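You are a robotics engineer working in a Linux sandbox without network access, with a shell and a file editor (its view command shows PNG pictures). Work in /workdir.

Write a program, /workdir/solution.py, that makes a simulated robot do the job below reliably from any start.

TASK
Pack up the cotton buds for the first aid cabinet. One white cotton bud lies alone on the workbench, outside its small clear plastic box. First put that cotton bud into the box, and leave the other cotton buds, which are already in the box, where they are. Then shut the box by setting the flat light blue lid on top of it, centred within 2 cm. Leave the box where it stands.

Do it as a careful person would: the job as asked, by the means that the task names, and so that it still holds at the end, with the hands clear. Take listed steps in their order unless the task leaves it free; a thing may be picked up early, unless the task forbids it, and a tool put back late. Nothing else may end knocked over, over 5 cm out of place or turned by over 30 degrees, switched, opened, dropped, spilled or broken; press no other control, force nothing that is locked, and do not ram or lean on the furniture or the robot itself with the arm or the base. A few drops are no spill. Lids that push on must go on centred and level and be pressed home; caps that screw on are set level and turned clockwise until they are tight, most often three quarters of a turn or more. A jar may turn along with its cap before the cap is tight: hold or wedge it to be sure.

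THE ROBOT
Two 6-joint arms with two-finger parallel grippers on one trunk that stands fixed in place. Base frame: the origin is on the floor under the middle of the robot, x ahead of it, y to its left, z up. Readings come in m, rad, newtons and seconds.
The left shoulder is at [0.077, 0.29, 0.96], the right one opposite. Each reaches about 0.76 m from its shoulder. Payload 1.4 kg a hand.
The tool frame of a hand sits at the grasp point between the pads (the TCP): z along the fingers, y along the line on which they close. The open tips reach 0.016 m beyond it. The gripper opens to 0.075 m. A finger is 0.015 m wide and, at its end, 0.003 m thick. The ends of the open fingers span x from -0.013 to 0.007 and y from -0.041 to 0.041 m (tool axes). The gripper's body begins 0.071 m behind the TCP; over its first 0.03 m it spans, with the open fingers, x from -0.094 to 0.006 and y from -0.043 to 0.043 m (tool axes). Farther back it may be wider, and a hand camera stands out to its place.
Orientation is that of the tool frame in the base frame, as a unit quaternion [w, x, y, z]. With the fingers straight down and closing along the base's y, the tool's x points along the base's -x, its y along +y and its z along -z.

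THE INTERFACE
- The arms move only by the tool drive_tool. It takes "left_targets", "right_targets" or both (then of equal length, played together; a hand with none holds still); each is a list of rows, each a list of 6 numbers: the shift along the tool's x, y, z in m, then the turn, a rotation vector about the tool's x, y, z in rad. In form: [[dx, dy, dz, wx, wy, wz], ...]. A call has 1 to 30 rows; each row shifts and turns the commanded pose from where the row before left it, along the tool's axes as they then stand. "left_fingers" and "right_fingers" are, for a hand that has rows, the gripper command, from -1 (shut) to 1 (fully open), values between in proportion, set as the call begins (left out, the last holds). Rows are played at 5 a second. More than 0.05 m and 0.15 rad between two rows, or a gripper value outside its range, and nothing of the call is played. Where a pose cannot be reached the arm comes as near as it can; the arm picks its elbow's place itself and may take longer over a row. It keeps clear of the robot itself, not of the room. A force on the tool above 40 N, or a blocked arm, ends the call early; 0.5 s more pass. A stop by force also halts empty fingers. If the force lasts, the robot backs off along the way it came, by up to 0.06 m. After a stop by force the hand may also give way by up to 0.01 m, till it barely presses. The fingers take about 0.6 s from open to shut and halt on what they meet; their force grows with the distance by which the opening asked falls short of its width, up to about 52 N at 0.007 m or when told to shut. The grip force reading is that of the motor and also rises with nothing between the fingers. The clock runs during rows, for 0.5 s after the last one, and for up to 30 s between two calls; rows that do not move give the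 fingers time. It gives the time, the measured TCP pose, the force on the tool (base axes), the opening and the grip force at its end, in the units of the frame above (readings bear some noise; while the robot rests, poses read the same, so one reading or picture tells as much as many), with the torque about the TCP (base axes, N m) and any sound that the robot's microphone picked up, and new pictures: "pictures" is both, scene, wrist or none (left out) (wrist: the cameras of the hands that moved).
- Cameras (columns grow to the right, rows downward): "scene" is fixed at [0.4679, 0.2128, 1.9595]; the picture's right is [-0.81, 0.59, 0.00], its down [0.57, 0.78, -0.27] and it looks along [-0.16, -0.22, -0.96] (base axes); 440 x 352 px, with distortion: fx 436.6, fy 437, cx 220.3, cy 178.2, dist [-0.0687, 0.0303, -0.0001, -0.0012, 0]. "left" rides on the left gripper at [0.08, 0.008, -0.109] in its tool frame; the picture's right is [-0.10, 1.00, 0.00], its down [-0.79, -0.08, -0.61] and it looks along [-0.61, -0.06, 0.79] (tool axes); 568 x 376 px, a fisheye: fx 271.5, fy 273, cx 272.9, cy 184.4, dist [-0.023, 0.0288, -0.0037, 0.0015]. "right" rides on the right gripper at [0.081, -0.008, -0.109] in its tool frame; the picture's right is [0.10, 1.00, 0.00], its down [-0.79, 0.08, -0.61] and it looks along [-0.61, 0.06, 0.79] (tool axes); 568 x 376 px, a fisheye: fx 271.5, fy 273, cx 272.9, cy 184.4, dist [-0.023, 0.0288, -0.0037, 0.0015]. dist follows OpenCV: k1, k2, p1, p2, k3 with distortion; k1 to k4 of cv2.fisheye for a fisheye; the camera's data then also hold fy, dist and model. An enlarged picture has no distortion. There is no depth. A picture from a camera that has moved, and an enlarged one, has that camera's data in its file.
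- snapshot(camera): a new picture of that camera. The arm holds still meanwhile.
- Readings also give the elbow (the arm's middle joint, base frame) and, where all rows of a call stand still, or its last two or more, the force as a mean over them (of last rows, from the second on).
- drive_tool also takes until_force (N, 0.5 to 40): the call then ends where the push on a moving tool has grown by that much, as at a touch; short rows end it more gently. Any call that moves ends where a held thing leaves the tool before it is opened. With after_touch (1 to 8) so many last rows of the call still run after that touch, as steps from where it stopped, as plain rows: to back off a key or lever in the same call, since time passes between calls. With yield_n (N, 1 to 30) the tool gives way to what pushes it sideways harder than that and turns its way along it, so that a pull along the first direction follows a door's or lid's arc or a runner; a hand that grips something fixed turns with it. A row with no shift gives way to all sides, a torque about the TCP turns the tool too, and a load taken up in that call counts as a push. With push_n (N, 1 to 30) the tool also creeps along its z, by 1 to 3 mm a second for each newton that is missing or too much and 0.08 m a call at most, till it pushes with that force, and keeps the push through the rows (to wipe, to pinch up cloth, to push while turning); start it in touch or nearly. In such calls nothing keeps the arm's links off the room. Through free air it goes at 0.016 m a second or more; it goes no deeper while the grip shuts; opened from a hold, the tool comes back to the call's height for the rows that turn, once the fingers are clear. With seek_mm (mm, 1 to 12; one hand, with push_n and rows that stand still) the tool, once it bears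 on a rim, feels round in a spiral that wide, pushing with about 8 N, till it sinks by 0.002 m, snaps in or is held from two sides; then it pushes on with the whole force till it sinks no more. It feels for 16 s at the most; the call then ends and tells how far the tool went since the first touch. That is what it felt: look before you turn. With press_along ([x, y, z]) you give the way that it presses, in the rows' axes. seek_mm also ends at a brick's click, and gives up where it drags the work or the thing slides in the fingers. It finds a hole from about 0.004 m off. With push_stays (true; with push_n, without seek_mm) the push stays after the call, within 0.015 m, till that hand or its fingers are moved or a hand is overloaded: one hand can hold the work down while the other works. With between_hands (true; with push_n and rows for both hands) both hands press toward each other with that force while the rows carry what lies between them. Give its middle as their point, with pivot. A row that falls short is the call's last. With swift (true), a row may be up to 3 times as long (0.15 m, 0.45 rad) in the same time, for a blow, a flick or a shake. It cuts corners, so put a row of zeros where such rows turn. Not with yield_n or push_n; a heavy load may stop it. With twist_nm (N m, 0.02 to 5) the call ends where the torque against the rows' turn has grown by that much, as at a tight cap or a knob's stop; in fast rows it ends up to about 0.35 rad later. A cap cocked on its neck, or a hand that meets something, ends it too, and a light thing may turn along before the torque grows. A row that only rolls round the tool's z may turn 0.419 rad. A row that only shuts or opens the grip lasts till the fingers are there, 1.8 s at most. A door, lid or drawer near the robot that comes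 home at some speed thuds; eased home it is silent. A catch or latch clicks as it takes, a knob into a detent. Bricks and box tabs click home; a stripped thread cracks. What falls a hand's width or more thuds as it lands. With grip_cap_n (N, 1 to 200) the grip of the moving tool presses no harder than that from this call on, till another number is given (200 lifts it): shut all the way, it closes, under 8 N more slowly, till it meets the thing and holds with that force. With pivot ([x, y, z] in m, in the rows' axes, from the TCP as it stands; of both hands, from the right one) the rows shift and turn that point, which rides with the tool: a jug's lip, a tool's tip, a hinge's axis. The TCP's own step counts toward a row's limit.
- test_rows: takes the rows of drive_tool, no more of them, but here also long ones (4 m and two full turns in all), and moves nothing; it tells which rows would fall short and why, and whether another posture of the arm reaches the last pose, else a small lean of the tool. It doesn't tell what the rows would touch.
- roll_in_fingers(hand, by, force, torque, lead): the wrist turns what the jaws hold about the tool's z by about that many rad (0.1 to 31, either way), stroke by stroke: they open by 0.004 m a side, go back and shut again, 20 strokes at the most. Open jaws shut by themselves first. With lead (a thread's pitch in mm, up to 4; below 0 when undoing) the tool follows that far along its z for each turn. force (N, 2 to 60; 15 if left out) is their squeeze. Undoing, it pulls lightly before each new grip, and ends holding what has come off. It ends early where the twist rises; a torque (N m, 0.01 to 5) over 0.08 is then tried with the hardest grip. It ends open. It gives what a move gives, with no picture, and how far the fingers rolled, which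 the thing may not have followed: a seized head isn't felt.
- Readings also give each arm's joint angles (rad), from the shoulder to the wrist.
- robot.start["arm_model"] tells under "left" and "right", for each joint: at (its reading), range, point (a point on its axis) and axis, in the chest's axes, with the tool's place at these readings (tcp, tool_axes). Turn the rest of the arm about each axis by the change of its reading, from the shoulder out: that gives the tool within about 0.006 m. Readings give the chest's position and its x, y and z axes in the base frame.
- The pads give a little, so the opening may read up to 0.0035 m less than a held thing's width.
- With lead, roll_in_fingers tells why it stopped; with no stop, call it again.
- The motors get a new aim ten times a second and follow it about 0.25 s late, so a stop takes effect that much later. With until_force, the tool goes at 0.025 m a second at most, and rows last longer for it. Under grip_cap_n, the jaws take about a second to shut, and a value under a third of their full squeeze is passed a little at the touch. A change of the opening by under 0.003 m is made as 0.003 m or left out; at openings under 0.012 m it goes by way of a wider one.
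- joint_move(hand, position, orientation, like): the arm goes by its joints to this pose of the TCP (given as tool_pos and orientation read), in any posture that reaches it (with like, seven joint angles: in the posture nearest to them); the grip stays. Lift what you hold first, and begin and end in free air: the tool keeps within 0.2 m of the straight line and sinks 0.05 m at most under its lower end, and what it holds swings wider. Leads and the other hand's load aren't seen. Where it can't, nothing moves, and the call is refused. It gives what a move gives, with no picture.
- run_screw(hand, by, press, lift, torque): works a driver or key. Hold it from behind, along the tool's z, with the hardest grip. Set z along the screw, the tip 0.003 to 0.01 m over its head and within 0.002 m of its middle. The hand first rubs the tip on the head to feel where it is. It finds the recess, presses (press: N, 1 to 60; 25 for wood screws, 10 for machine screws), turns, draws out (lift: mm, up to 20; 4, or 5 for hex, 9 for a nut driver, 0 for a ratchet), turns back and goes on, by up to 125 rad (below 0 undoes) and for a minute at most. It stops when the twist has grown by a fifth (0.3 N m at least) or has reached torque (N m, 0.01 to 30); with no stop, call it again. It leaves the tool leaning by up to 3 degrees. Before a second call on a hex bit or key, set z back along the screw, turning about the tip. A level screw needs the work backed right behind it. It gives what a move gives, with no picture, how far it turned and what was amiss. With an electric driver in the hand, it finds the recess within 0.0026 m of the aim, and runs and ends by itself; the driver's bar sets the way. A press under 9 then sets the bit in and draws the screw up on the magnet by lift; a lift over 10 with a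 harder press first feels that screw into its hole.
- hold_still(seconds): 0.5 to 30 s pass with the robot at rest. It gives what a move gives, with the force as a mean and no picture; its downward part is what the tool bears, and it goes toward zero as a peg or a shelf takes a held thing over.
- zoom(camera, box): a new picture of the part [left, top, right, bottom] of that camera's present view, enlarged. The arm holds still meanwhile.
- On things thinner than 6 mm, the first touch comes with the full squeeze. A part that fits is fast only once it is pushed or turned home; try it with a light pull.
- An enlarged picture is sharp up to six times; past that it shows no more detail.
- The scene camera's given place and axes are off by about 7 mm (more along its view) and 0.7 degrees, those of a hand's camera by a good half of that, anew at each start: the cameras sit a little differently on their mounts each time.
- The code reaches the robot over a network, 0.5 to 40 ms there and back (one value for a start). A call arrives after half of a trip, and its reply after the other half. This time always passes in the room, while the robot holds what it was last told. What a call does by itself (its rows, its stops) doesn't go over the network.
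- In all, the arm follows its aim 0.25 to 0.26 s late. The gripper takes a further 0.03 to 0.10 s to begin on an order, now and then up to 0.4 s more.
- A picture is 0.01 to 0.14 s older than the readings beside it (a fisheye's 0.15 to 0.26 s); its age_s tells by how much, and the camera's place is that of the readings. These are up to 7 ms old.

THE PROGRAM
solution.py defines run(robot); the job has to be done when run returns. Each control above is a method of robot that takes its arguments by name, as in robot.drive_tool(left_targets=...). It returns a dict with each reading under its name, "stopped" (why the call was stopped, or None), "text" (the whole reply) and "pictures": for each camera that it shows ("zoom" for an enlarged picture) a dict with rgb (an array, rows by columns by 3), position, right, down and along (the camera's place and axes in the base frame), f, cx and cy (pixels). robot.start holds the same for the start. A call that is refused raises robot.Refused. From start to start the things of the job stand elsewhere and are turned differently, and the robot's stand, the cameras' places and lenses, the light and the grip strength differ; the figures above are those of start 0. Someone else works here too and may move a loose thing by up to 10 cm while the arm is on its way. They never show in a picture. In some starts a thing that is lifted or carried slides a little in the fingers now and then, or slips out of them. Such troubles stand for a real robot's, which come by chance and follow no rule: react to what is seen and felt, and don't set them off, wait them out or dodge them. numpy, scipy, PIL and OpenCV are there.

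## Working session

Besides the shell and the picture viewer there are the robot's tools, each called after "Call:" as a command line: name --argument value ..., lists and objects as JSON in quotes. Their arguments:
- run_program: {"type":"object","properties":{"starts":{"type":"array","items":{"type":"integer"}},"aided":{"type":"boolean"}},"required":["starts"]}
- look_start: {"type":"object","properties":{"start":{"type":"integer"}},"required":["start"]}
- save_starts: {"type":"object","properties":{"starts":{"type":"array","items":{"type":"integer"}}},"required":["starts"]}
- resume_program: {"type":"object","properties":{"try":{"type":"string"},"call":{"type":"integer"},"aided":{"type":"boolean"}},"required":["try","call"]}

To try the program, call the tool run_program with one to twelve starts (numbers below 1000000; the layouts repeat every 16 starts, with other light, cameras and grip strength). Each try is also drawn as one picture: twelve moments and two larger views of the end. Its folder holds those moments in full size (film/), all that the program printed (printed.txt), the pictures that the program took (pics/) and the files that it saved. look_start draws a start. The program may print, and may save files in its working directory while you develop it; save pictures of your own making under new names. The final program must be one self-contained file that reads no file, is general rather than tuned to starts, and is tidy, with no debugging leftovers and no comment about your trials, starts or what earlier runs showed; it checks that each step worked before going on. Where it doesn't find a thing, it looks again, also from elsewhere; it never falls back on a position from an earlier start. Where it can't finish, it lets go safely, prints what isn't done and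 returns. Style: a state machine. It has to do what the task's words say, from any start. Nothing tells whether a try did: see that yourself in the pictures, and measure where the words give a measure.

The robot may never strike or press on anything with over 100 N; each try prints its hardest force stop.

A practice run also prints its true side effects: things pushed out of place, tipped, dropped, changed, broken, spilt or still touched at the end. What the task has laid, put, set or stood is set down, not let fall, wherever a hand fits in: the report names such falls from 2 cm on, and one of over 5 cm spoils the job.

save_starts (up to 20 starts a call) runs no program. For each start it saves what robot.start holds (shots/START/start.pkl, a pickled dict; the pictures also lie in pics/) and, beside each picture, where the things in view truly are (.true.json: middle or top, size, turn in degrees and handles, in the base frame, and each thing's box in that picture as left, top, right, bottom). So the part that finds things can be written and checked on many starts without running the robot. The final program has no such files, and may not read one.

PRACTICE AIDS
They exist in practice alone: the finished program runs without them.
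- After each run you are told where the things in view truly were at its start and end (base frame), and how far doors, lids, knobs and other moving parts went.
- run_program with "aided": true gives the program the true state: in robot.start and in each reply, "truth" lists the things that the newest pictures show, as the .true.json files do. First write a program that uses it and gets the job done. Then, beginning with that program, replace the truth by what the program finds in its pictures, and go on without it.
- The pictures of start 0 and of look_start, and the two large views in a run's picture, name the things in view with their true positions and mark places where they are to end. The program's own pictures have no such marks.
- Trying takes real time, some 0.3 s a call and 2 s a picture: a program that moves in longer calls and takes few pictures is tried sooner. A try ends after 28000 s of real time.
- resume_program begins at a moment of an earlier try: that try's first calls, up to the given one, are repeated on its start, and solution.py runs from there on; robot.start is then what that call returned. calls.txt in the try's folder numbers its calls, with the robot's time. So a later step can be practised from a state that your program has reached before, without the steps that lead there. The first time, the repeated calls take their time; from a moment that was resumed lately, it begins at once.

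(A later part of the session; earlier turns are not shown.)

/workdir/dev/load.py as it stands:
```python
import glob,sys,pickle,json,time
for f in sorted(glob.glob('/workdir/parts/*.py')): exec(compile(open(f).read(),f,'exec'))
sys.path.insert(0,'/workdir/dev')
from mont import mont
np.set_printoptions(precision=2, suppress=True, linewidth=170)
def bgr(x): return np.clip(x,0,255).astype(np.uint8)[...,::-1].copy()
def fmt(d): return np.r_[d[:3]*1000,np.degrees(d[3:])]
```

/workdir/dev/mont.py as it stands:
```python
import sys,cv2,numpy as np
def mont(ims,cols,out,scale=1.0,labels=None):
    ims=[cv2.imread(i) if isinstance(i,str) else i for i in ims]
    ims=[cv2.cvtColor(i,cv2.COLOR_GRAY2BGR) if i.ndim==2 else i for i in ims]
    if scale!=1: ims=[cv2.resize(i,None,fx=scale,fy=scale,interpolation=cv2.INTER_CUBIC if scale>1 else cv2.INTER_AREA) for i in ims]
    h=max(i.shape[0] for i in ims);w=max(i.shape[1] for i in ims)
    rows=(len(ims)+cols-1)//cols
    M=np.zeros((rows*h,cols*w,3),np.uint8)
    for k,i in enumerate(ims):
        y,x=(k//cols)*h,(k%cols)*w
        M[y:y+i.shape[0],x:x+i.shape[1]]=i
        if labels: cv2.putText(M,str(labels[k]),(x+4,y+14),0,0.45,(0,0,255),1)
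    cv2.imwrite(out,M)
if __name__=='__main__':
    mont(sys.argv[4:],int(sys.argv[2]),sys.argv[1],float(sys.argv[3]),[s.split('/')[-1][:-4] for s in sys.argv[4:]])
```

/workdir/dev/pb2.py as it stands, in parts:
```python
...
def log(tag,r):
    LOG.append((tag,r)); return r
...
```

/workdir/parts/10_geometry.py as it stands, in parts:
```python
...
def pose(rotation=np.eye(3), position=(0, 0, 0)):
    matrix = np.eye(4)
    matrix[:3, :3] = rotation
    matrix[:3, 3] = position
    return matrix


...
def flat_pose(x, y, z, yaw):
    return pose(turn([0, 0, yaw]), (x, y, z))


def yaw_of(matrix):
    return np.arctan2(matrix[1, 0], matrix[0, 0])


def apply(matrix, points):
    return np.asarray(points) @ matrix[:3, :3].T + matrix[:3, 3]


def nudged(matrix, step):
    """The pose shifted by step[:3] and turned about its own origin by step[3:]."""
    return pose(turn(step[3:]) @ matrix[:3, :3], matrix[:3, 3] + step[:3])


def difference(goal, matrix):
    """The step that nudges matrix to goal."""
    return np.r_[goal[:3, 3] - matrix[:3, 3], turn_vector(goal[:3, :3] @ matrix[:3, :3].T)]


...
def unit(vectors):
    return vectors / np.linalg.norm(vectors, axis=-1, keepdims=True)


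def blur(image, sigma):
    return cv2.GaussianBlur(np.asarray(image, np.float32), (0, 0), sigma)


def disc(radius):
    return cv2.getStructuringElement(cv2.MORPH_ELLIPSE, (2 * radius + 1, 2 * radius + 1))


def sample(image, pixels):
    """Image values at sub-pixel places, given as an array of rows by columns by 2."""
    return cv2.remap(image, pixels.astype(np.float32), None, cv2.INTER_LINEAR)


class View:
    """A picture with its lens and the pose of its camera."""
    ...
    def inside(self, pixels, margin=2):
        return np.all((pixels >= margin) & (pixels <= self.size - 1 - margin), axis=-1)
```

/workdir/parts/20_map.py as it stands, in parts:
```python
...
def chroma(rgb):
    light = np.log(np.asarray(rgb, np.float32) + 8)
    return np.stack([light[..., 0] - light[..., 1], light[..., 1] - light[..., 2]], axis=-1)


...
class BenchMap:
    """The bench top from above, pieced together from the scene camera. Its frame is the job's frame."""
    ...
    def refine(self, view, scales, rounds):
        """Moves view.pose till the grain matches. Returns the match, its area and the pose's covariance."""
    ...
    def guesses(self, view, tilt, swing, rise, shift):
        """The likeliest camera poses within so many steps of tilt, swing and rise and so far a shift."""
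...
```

Call:
run_program --starts '[3]'

```text
start 3: the program ran to its end; ended at 97 s after 45 calls; force stops 0; side effects: none; picture: runs/006_start3/film.png
truly, at the start (base frame, m): cotton bud middle [0.42, 0.15, 0.782], turned -60.0 degrees; cotton bud box middle [0.43, -0.07, 0.791], turned -90.0 degrees; cotton bud box lid middle [0.513, 0.067, 0.784], turned 0.0 degrees; cotton bud middle [0.409, -0.07, 0.784], turned -90.0 degrees; cotton bud middle [0.415, -0.072, 0.784], turned -90.0 degrees; cotton bud middle [0.421, -0.068, 0.784], turned -90.0 degrees; cotton bud middle [0.433, -0.071, 0.784], turned -90.0 degrees; cotton bud middle [0.439, -0.068, 0.784], turned -90.0 degrees; cotton bud middle [0.445, -0.072, 0.784], turned -90.0 degrees; cotton bud middle [0.451, -0.069, 0.784], turned -90.0 degrees; bandage roll middle [0.54, -0.085, 0.805]; bandage roll middle [0.53, -0.01, 0.805]; spare shelf middle [0.43, 0.68, 0.789], turned -89.0 degrees; wax tin middle [0.52, 0.35, 0.797], turned -90.0 degrees; lid middle [0.65, -0.03, 0.87], turned -90.0 degrees; wax applicator middle [0.49, 0.22, 0.807], turned -90.0 degrees
truly, at the end (base frame, m): cotton bud middle [0.42, 0.15, 0.782], turned -60.0 degrees; cotton bud box middle [0.43, -0.07, 0.791], turned -90.0 degrees; cotton bud box lid middle [0.513, 0.067, 0.784], turned 0.0 degrees; cotton bud middle [0.439, -0.068, 0.784], turned -90.0 degrees; cotton bud middle [0.433, -0.071, 0.784], turned -90.0 degrees; cotton bud middle [0.451, -0.069, 0.784], turned -90.0 degrees; cotton bud middle [0.445, -0.072, 0.784], turned -90.0 degrees; cotton bud middle [0.421, -0.068, 0.784], turned -90.0 degrees; cotton bud middle [0.415, -0.072, 0.784], turned -90.0 degrees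; cotton bud middle [0.409, -0.07, 0.784], turned -90.0 degrees; bandage roll middle [0.53, -0.01, 0.805]; bandage roll middle [0.54, -0.085, 0.805]; pill bottle middle [0.65, -0.03, 0.828], turned -90.0 degrees; lid middle [0.65, -0.03, 0.87], turned -90.0 degrees; antiseptic tube middle [0.67, 0.06, 0.836], turned -90.0 degrees; wax applicator middle [0.49, 0.22, 0.807], turned -90.0 degrees
```

```bash
cd /workdir; cat runs/005_start3/out.txt
```

```text
cat: runs/005_start3/out.txt: No such file or directory
```

```bash
cd /workdir; cat runs/006_start3/out.txt
```

```text
arrive 9.4 [4.3 1.1 5.3] [-0.6 -0.7  0.9] [ -6.4 -12.6   5.2 -11.7   3.3   8.5]
still 10.9 [4.3 1.1 5.3] [-0.6 -0.7  0.9] [ -6.4 -12.6   5.2 -11.7   3.3   8.5]
still 12.4 [4.3 1.  5.3] [-0.6 -0.7  0.9] [ -6.3 -12.3   4.6 -11.5   3.4   8.6]
still 13.9 [4.3 1.  5.3] [-0.6 -0.7  0.7] [ -6.3 -12.1   4.3 -10.8   2.8   5.7]
still 15.4 [4.3 0.9 5.3] [-0.6 -0.7  0.7] [ -6.1 -11.8   3.8 -10.6   2.9   5.9]
still 16.9 [4.3 0.9 5.3] [-0.6 -0.7  0.7] [ -6.1 -11.8   3.8 -10.6   2.9   5.9]
hold 20.4 [4.3 0.8 5.2] [-0.6 -0.7  0.7] [ -6.  -11.4   3.5 -10.8   2.9   6. ]
hold 23.9 [4.4 0.7 5.2] [-0.6 -0.7  0.7] [ -5.9 -10.7   2.3 -10.2   2.9   6. ]
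pulse0 25.2 [2.1 0.7 3.7] [-0.3 -0.3  0.2] [-3.8 -6.2 -2.   0.7 -0.8  0.8]
pulse1 26.6 [0.4 0.3 2.4] [-0.1  0.1 -0. ] [-1.5 -1.1 -7.6  9.2 -2.5 -1.2]
pulse2 27.9 [-1.5  0.3 -1.6] [ 0.2  0.3 -0.2] [ 1.2  2.   1.6  2.8 -1.6 -1.3]
pulse3 29.3 [-1.  -0.4 -0.7] [ 0.  0. -0.] [ 2.1 -2.   6.6 -5.3  0.8  2.1]
pulse4 30.6 [-0.8 -0.   0.3] [ 0.   0.2 -0. ] [ 0.5 -0.8  0.1  2.6 -1.7  0.5]
pulse0 31.9 [-3.4  2.7 -7.7] [0.7 0.8 0. ] [ 0.2  5.9 16.3 -3.6 -0.5  0.9]
pulse1 33.2 [-0.5  0.9 -1.2] [0.1 0.1 0.1] [-0.7 -1.7  7.1 -3.6  0.3  1.8]
pulse2 34.8 [ 0.4  0.3 -0.9] [ 0.1  0.1 -0. ] [-1.   3.3 -2.9  2.1 -0.4 -1.5]
pulse3 36.1 [-0.3  0.  -1.4] [ 0.1  0.1 -0. ] [ 0.4  2.   1.4 -1.5  0.1 -0.1]
pulse4 37.4 [1.2 0.3 1.4] [-0.1 -0.1  0.1] [-2.3 -0.2 -5.   3.4 -0.8 -0.3]
pulse0 38.7 [ 0.4 -1.   3.7] [-0.3 -0.4  0.2] [ 1.4 -7.8  1.  -2.6  2.5  4.3]
pulse1 40.0 [-1.7 -0.4  2. ] [ 0.   0.3 -0.1] [ 1.5 -1.8 -5.1 10.5 -3.3  1.4]
pulse2 41.3 [ 0.4 -0.3  0.3] [-0.2 -0.  -0.1] [-1.   0.1 -0.5 -1.3 -2.8 -1.5]
pulse3 42.6 [ 0.3 -0.5 -0.2] [-0.1  0.1  0.1] [-0.4  2.9 -4.   0.7 -1.5  2.9]
pulse4 44.0 [-0.6  0.2 -1.3] [0.2 0.2 0.1] [0.4 2.4 0.3 0.9 0.7 2.5]
pulse0 45.3 [-0.  -0.9 -0.1] [ 0.1 -0.   0.2] [ 2.1  2.2 -3.5  0.   3.2  4.7]
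pulse1 46.6 [ 0.7  0.4 -0.6] [-0.1  0.2 -0.1] [-2.8  4.8 -6.2  4.6 -4.8 -2.6]
pulse2 47.9 [-0.3  0.  -1.1] [-0.1  0.2 -0.1] [-0.9  2.6 -0.1 -0.  -4.1 -0.6]
pulse3 49.2 [-1.7  1.8 -3.8] [ 0.4  0.6 -0.1] [-0.9  5.1  3.7  4.2 -1.6 -1.8]
pulse4 50.5 [-1.3  1.2 -1. ] [0.2 0.2 0.1] [-0.1 -3.5  9.6 -2.4  0.5  2. ]
pulse0 51.9 [ 0.1 -1.8  3.9] [-0.4 -0.4 -0.1] [ 2.3 -8.4  2.  -4.9 -0.1  1.6]
pulse1 53.4 [ 1.1 -0.7  3.4] [-0.2 -0.  -0. ] [ -1.1   2.6 -17.9  13.6  -2.3  -0.3]
pulse2 54.7 [ 0.1  0.3 -0.7] [0.1 0.1 0.1] [-0.5  2.5 -2.5  2.2  0.3  0.5]
pulse3 56.0 [ 0.2 -0.6 -1.2] [-0.2 -0.2  0. ] [  0.6  -1.2   7.7 -10.9   0.3   1.4]
pulse4 57.3 [-0.8 -0.  -1.8] [ 0.1  0.1 -0. ] [ 1.1  0.4  5.9 -4.6  0.4  0.7]
dither0 61.2 [ 2.3 -0.4  4.2] [-0.5 -0.5 -0. ] [-2.9 -7.  -1.6 -2.8 -2.  -3.1]
dither1 65.2 [ 0.4 -0.1 -1.3] [0.  0.  0.2] [-0.4  2.5  0.7 -3.7  0.4  2.5]
dither0 69.1 [-0.7 -0.8 -3.5] [0.  0.2 0.1] [ 1.5  5.1  4.9 -9.1 -0.9  4.4]
dither1 73.0 [-2.   0.6 -3.6] [0.2 0.5 0. ] [ 0.5  3.   8.  -3.4 -3.3  2.5]
dither0 76.9 [-0.6 -0.9  1.4] [ 0.  0. -0.] [ 2.3 -0.5 -4.8  4.5  0.8  2.3]
dither1 80.8 [-0.7  0.5 -3.5] [0.1 0.3 0.1] [-0.4  3.4  7.2 -6.9 -1.6  2.1]
dither0 84.8 [-0.1  1.3  0.4] [-0.2 -0.  -0. ] [-2.5 -6.6 10.7 -5.2 -2.8 -1.8]
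dither1 88.8 [ 4.2 -0.1  7.2] [-0.7 -0.7 -0.1] [ -5.9  -6.5 -13.5   5.5  -3.6  -6.7]
dither0 92.7 [ 0.7  1.8 -0.2] [0.1 0.3 0.1] [-4.3  2.4 -4.2  7.2 -2.9 -1.9]
dither1 96.6 [-0.1  0.9 -3.1] [ 0.2  0.3 -0. ] [-1.7  6.7 -0.8  1.1 -2.  -1.3]
```

```bash
cd /workdir; cat > parts/05_things.py <<'EOF'
# The things of the job: length, width, height (m).
BUD = (0.074, 0.0046, 0.0046)
BOX = (0.086, 0.056, 0.022)
LID = (0.090, 0.060, 0.0075)
BOX_FLOOR = 0.002
EOF
cat > parts/30_find.py <<'EOF'
# ---------------------------------------------------------------- finding the lid

def lid_coloured(rgb):
    tint = chroma(rgb)
    return (tint[..., 0] < -0.025) & (tint[..., 0] > -0.3) & (np.abs(tint[..., 1] + 0.05) < 0.2) & (rgb[..., 1] > 55)


def find_lid(view, height, tolerance):
    """The lid's top as a light blue rectangle of about the right size on that level, or None."""
    xs, ys = np.arange(AREA[0], AREA[1], 2 * CELL), np.arange(AREA[2], AREA[3], 2 * CELL)
    points = np.stack(np.broadcast_arrays(xs[:, None], ys[None, :], height), axis=-1)
    mask = lid_coloured(sample(blur(view.rgb, 0.8), view.pixels(points))).astype(np.uint8)
    mask = cv2.morphologyEx(mask, cv2.MORPH_OPEN, disc(2))
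    best, least = None, tolerance
    for outline in cv2.findContours(mask, cv2.RETR_EXTERNAL, cv2.CHAIN_APPROX_NONE)[0]:
        if len(outline) < 60:
            continue
        corners = cv2.boxPoints(cv2.minAreaRect(outline))[:, ::-1] * 2 * CELL + (AREA[0], AREA[2])
        short, long = sorted(np.diff(corners[:3], axis=0), key=np.linalg.norm)
        sizes = np.array([np.linalg.norm(long), np.linalg.norm(short)])
        fill = cv2.contourArea(outline) * (2 * CELL) ** 2 / sizes.prod()
        misfit = max(np.abs(np.log((sizes + 2 * CELL) / LID[:2])).max(), 0.9 - fill)
        if misfit < least:
            best, least = flat_pose(*corners.mean(axis=0), height, np.arctan2(long[1], long[0])), misfit
    return best


LID_CORNERS = np.array([[1, 1, 0], [-1, 1, 0], [-1, -1, 0], [1, -1, 0]]) * np.array(LID) / 2


def lid_outline(view, lid, reach):
    """Pixels on the edges of the lid's top, sought so many pixels around where they are expected."""
    side = np.repeat(np.arange(4), 30)
    start, end = LID_CORNERS[side], LID_CORNERS[(side + 1) % 4]
    points = start + (end - start) * np.tile(np.linspace(0.04, 0.96, 30), 4)[:, None]
    pixels = view.pixels(apply(lid, points))
    along = unit(view.pixels(apply(lid, points + 0.01 * (end - start))) - pixels)
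    outward = along[:, ::-1] * (1, -1)
    outward *= np.sign((outward * (pixels - view.pixels(apply(lid, 0.99 * points)))).sum(axis=1))[:, None]
    steps = np.arange(-reach - 4, reach + 4.01, 0.25)
    lines = pixels[:, None] + outward[:, None] * steps[:, None]
    rgb = np.mean([sample(view.rgb.astype(np.float32), lines + shift * along[:, None]) for shift in (-1.5, 0, 1.5)], axis=0)
    fall = -ndimage.gaussian_filter1d((rgb[..., 2] / 255) ** 1.5, 4, axis=1, order=1)
    fall[:, :16] = fall[:, -16:] = 0
    at = np.clip(fall.argmax(axis=1), 16, len(steps) - 17)
    rows = np.arange(len(at))
    within, beyond = rgb[rows, at - 14], rgb[rows, at + 14]
    good = lid_coloured(within) & (beyond[:, 2] < 0.8 * within[:, 2]) & view.inside(lines[rows, at], 5)
    good &= (at > 16) & (at < len(steps) - 17)
    return lines[rows, at][good], side[good]


def fit_lid(views, lid, spread, reaches):
    """Fits the lid's pose to its edges, within the given spread (shift, turn) of the guess.

    Returns the pose and the share of each side that agrees with it."""
    guess, step = lid, np.zeros(6)

    def misses(step):
        corners = apply(nudged(guess, step * spread), LID_CORNERS)
        found = []
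        for view, rays, side in outlines:
            normals = unit(np.cross(corners - view.pose[:3, 3], np.roll(corners, -1, axis=0) - view.pose[:3, 3]))
            found.append((rays * normals[side]).sum(axis=1) * view.focal[0])
        return np.concatenate(found)

    for reach in reaches:
        outlines = [(view, *lid_outline(view, lid, reach)) for view in views]
        outlines = [(view, view.rays(pixels), side) for view, pixels, side in outlines if len(side)]
        if not outlines:
            return guess, np.zeros(4)
        soft = reach / 8

        def costs(step):
            miss = misses(step) / soft
            return np.r_[np.sign(miss) * np.sqrt(np.log1p(miss ** 2)), step]

        step = optimize.least_squares(costs, step).x
        lid = nudged(guess, step * spread)
    sides = np.concatenate([side for _, _, side in outlines])
    return lid, np.bincount(sides[np.abs(misses(step)) < 1.0], minlength=4) / 30 / len(views)


# ---------------------------------------------------------------- finding cotton buds

def whiteness(rgb):
    return np.log(np.asarray(rgb, np.float32).min(axis=-1) + 25)


def white_lines(rgb, origin):
    """Places and directions of thin white lines as long as a bud, in a picture from above; the plainest first."""
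    white = blur(whiteness(rgb), 0.6)
    size = int(np.hypot(*white.shape)) + 2
    best, heading = np.zeros_like(white), np.zeros_like(white)
    for degrees in range(0, 180, 3):
        warp = cv2.getRotationMatrix2D((white.shape[1] / 2, white.shape[0] / 2), degrees, 1)
        warp[:, 2] += (size - np.array(white.shape[::-1])) / 2
        turned = cv2.warpAffine(white, warp, (size, size))
        ridge = np.clip(turned - np.maximum(np.roll(turned, 3, 0), np.roll(turned, -3, 0)), -0.1, 0.5)
        score = cv2.warpAffine(cv2.blur(ridge, (66, 1)), warp, white.shape[::-1], flags=cv2.INTER_LINEAR | cv2.WARP_INVERSE_MAP)
        heading[score > best] = np.radians(90 - degrees)
        best = np.maximum(best, score)
    cells = np.argwhere((best > 0.12) & (best == cv2.dilate(best, disc(2))))
    lines = []
    for cell in sorted(cells, key=lambda cell: -best[tuple(cell)]):
        line = flat_pose(*(origin[:2] + cell * CELL), origin[2], heading[tuple(cell)])
        if not any(same_line(line, other) for other in lines):
            lines.append(line)
    return lines[:40]


def same_line(one, other):
    along, across, _ = np.abs(apply(np.linalg.inv(one), other[:3, 3]))
    return along < 0.6 * BUD[0] and across < 0.0025 + 0.05 * along


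def bud_pattern():
    """Points over and around a bud, and how white each is."""
    x, y = np.meshgrid(np.arange(-0.042, 0.0421, 0.00025), np.arange(-0.0035, 0.00351, 0.00025), indexing="ij")
    head = ((np.abs(x) - 0.0302) / 0.0075) ** 2 + (y / (BUD[1] / 2)) ** 2 < 1
    shape = (head | (np.abs(y) < 0.0012)) & (np.abs(x) < BUD[0] / 2)
    return np.stack([x, y, 0 * x], axis=-1)[::2, ::2], blur(shape, 2.0)[::2, ::2]


BUD_POINTS, BUD_SHAPE = bud_pattern()


def fit_bud(view, bud, along=0.012):
    """Slides and turns a bud on its level till it fits the picture. Returns its pose and the match."""
    white = whiteness(view.rgb)
    shape = BUD_SHAPE - BUD_SHAPE.mean()

    def moved(step):
        return bud @ flat_pose(step[0] * 0.001, step[1] * 0.001, 0, step[2] * 0.02)

    def mismatch(step):
        seen = sample(white, view.pixels(apply(moved(step), BUD_POINTS)))
        seen = np.clip(seen, *np.percentile(seen, (25, 85)))
        seen -= seen.mean()
        return -(seen * shape).sum() / (np.linalg.norm(seen) * np.linalg.norm(shape) + 1e-9)

    if not view.inside(view.pixels(apply(bud, BUD_POINTS[[0, -1], 0]))).all():
        return bud, 0.0
    step = min(([x, 0.0, 0.0] for x in np.arange(-along, along + 1e-6, 0.002) * 1000), key=mismatch)
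    fit = optimize.minimize(mismatch, step, method="Nelder-Mead",
                            options=dict(initial_simplex=np.vstack([step, step + np.eye(3)]), xatol=0.03, fatol=1e-4))
    return moved(fit.x), -fit.fun
EOF
cat > dev/t8.py <<'EOF'
exec(open('dev/load.py').read())
import os
bad=0
for s in sorted(map(int,os.listdir('shots'))):
    st=pickle.load(open(f'shots/{s}/start.pkl','rb'));T=json.load(open(f'shots/{s}/pics/000_scene.true.json'))['things']
    v=View(st['pictures']['scene']);lid=[t for t in T if t['name']=='cotton bud box lid'][0]
    l=find_lid(v,0.8,0.25)
    if l is None or np.linalg.norm(l[:2,3]-lid['centre'][:2])>0.035: print('lid miss',s,l)
for s in (12,8,7,4,13,27):
    L=pickle.load(open(f'runs/003_start{s}/log.pkl','rb'));D=dict(L)
    V=lambda r:View(list(r['pictures'].values())[0])
    l=find_lid(V(D['scene']),0.8,0.25);z=V(D['zlid'])
    l,sh=fit_lid([z],l,np.array([.02,.02,.05,1e-5,1e-5,.1]),(20,6,3))
    print(s,'lid',l[:3,3]*1000,np.degrees(yaw_of(l)),sh)
    h=l[2,3]-LID[2]
    views=[V(r) for t,r in L if t in('scene','tile')]
    M=BenchMap(views,h)
    t0=time.time();lines=white_lines(M.rgb,M.points[0,0]+[0,0,0.003]);t1=time.time()
    out=[]
    for ln in lines:
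        v=max(views,key=lambda v:v.focal[0]*v.inside(v.pixels(apply(ln,BUD_POINTS[[0,-1],0])),5).all())
        b,m=fit_bud(v,ln);b2,m2=fit_bud(V(D['zbox']),b)
        out.append('(%.1f %.1f %.0f|%.2f %.2f)'%(*(b2[:2,3]*1000),np.degrees(yaw_of(b2))%180,m,m2))
    print('  %.1f %.1f'%(t1-t0,time.time()-t1),' '.join(out))
    for t,r in L:
        if t=='Llid':
            v=V(r);v.pose=M.guesses(v,2,3,2,0.04)[0];M.refine(v,(2.0,7.0),20);m=M.refine(v,(1.0,4.0),10)[0]
            l2,sh=fit_lid([v],l,np.array([.005,.005,.005,.05,.05,.05]),(8,4,3))
            l3,sh3=fit_lid([v],l,np.array([.005,.005,1e-5,1e-5,1e-5,.05]),(8,4,3))
            print('  hand %.2f'%m,fmt(difference(l2,l)),sh,fmt(difference(l3,l))[[0,1,5]])
EOF
python3 dev/t8.py
```

```text
lid miss 2 None
12 lid [546.78 112.29 789.07] 0.025936876818526335 [1. 1. 1. 1.]
  0.5 0.6 (414.5 -74.2 90|0.97 0.96) (420.6 -75.9 90|0.96 0.95) (426.6 -72.3 90|0.97 0.96) (438.7 -74.4 90|0.97 0.96) (444.7 -72.6 90|0.97 0.96) (450.8 -76.3 90|0.96 0.95) (456.8 -73.6 90|0.97 0.96) (425.6 146.2 120|0.90 0.00) (537.4 411.6 153|0.32 0.00) (708.6 304.6 98|0.76 0.00) (677.4 182.6 84|0.61 0.00) (605.4 -209.5 137|0.44 0.00) (685.4 183.2 84|0.59 0.00) (719.0 446.0 81|0.00 0.00) (555.2 -179.7 160|0.52 0.00) (579.6 376.3 126|0.31 0.00) (463.4 -86.3 90|0.67 0.72) (487.1 332.0 146|0.25 0.00)
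  hand 0.73 [ 0.16  0.27 -0.35  0.01 -0.16 -0.07] [0.9  0.17 1.   1.  ] [-0.1   0.3  -0.13]
  hand 0.72 [ 0.29  0.11 -0.37 -0.15 -0.19 -0.14] [1. 1. 1. 1.] [-0.06  0.13 -0.14]Traceback (most recent call last):
  File "/workdir/dev/t8.py", line 13, in <module>
    l,sh=fit_lid([z],l,np.array([.02,.02,.05,1e-5,1e-5,.1]),(20,6,3))
         ~~~~~~~^^^^^^^^^^^^^^^^^^^^^^^^^^^^^^^^^^^^^^^^^^^^^^^^^^^^^
  File "/workdir/parts/30_find.py", line 68, in fit_lid
    outlines = [(view, *lid_outline(view, lid, reach)) for view in views]
                        ~~~~~~~~~~~^^^^^^^^^^^^^^^^^^
  File "/workdir/parts/30_find.py", line 36, in lid_outline
    pixels = view.pixels(apply(lid, points))
                         ~~~~~^^^^^^^^^^^^^
  File "/workdir/parts/10_geometry.py", line 27, in apply
    return np.asarray(points) @ matrix[:3, :3].T + matrix[:3, 3]
                                ~~~~~~^^^^^^^^
TypeError: 'NoneType' object is not subscriptable
```

```bash
cd /workdir; ls; ls parts dev runs; wc -l parts/* dev/*.py; cat parts/00_head.py parts/05_things.py parts/10_geometry.py
```

```text
dev
m_scene.png
m_wrist.png
parts
pics
runs
shots
solution.py
start0
v1.png
v2.png
v3.png
dev:
load.py
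mont.py
pb2.py
probe_base.py
t1.py
t2.py
t3.py
t4.py
t5.py
t6.py
t7.py
t8.py
tail_log.py

parts:
00_head.py
05_things.py
10_geometry.py
20_map.py
30_find.py

runs:
002_start0
003_start12
003_start13
003_start27
003_start4
003_start7
003_start8
004_start6
006_start3
    8 parts/00_head.py
    5 parts/05_things.py
  108 parts/10_geometry.py
  129 parts/20_map.py
  147 parts/30_find.py
    7 dev/load.py
   15 dev/mont.py
   85 dev/pb2.py
   85 dev/probe_base.py
   19 dev/t1.py
   14 dev/t2.py
   16 dev/t3.py
   20 dev/t4.py
   28 dev/t5.py
   35 dev/t6.py
   13 dev/t7.py
   30 dev/t8.py
   18 dev/tail_log.py
  782 total
import copy
import itertools

import cv2
import numpy as np
from scipy import ndimage, optimize
from scipy.spatial.transform import Rotation

# The things of the job: length, width, height (m).
BUD = (0.074, 0.0046, 0.0046)
BOX = (0.086, 0.056, 0.022)
LID = (0.090, 0.060, 0.0075)
BOX_FLOOR = 0.002
# ---------------------------------------------------------------- geometry

def pose(rotation=np.eye(3), position=(0, 0, 0)):
    matrix = np.eye(4)
    matrix[:3, :3] = rotation
    matrix[:3, 3] = position
    return matrix


def turn(vector):
    return Rotation.from_rotvec(vector).as_matrix()


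def turn_vector(rotation):
    return Rotation.from_matrix(rotation).as_rotvec()


def flat_pose(x, y, z, yaw):
    return pose(turn([0, 0, yaw]), (x, y, z))


def yaw_of(matrix):
    return np.arctan2(matrix[1, 0], matrix[0, 0])


def apply(matrix, points):
    return np.asarray(points) @ matrix[:3, :3].T + matrix[:3, 3]


def nudged(matrix, step):
    """The pose shifted by step[:3] and turned about its own origin by step[3:]."""
    return pose(turn(step[3:]) @ matrix[:3, :3], matrix[:3, 3] + step[:3])


def difference(goal, matrix):
    """The step that nudges matrix to goal."""
    return np.r_[goal[:3, 3] - matrix[:3, 3], turn_vector(goal[:3, :3] @ matrix[:3, :3].T)]


def raised(matrix, height):
    return pose(matrix[:3, :3], matrix[:3, 3] + [0, 0, height])


def hand_rotation(heading, lean):
    """Fingers down and leaning towards heading, closing on a level line across it."""
    return turn([0, 0, heading]) @ turn([0, -lean, 0]) @ np.diag([-1.0, 1.0, -1.0])


def unit(vectors):
    return vectors / np.linalg.norm(vectors, axis=-1, keepdims=True)


def blur(image, sigma):
    return cv2.GaussianBlur(np.asarray(image, np.float32), (0, 0), sigma)


def disc(radius):
    return cv2.getStructuringElement(cv2.MORPH_ELLIPSE, (2 * radius + 1, 2 * radius + 1))


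def sample(image, pixels):
    """Image values at sub-pixel places, given as an array of rows by columns by 2."""
    return cv2.remap(image, pixels.astype(np.float32), None, cv2.INTER_LINEAR)


class View:
    """A picture with its lens and the pose of its camera."""

    def __init__(self, picture):
        self.rgb = np.ascontiguousarray(picture["rgb"])
        self.size = np.array(self.rgb.shape[1::-1])
        axes = np.stack([picture["right"], picture["down"], picture["along"]], axis=1)
        self.pose = pose(Rotation.from_matrix(axes).as_matrix(), picture["position"])
        self.focal = np.array([picture["f"], picture.get("fy", picture["f"])])
        self.centre = np.array([picture["cx"], picture["cy"]]) - 0.5
        self.fisheye = picture.get("model") == "fisheye"
        self.dist = np.array(picture.get("dist", np.zeros(5)), float)

    def pixels(self, points):
        x, y, z = np.moveaxis((np.asarray(points) - self.pose[:3, 3]) @ self.pose[:3, :3], -1, 0)
        k = self.dist
        if self.fisheye:
            radius = np.hypot(x, y) + 1e-12
            angle = np.arctan2(radius, z)
            a2 = angle * angle
            gain = angle * (1 + a2 * (k[0] + a2 * (k[1] + a2 * (k[2] + a2 * k[3])))) / radius
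            u, v = x * gain, y * gain
        else:
            x, y = x / np.maximum(z, 1e-3), y / np.maximum(z, 1e-3)
            r2 = x * x + y * y
            gain = 1 + r2 * (k[0] + r2 * (k[1] + r2 * k[4]))
            u = x * gain + 2 * k[2] * x * y + k[3] * (r2 + 2 * x * x)
            v = y * gain + 2 * k[3] * x * y + k[2] * (r2 + 2 * y * y)
        return np.stack([u, v], axis=-1) * self.focal + self.centre

    def rays(self, pixels):
        pixels = np.asarray(pixels, float)
        lens = np.array([[self.focal[0], 0, self.centre[0]], [0, self.focal[1], self.centre[1]], [0, 0, 1]])
        undistort = cv2.fisheye.undistortPoints if self.fisheye else cv2.undistortPoints
        flat = undistort(pixels.reshape(-1, 1, 2), lens, self.dist).reshape(pixels.shape)
        return unit(np.concatenate([flat, np.ones_like(flat[..., :1])], axis=-1)) @ self.pose[:3, :3].T

    def on_level(self, pixels, height):
        rays = self.rays(pixels)
        return self.pose[:3, 3] + rays * ((height - self.pose[2, 3]) / rays[..., 2:])

    def inside(self, pixels, margin=2):
        return np.all((pixels >= margin) & (pixels <= self.size - 1 - margin), axis=-1)
```

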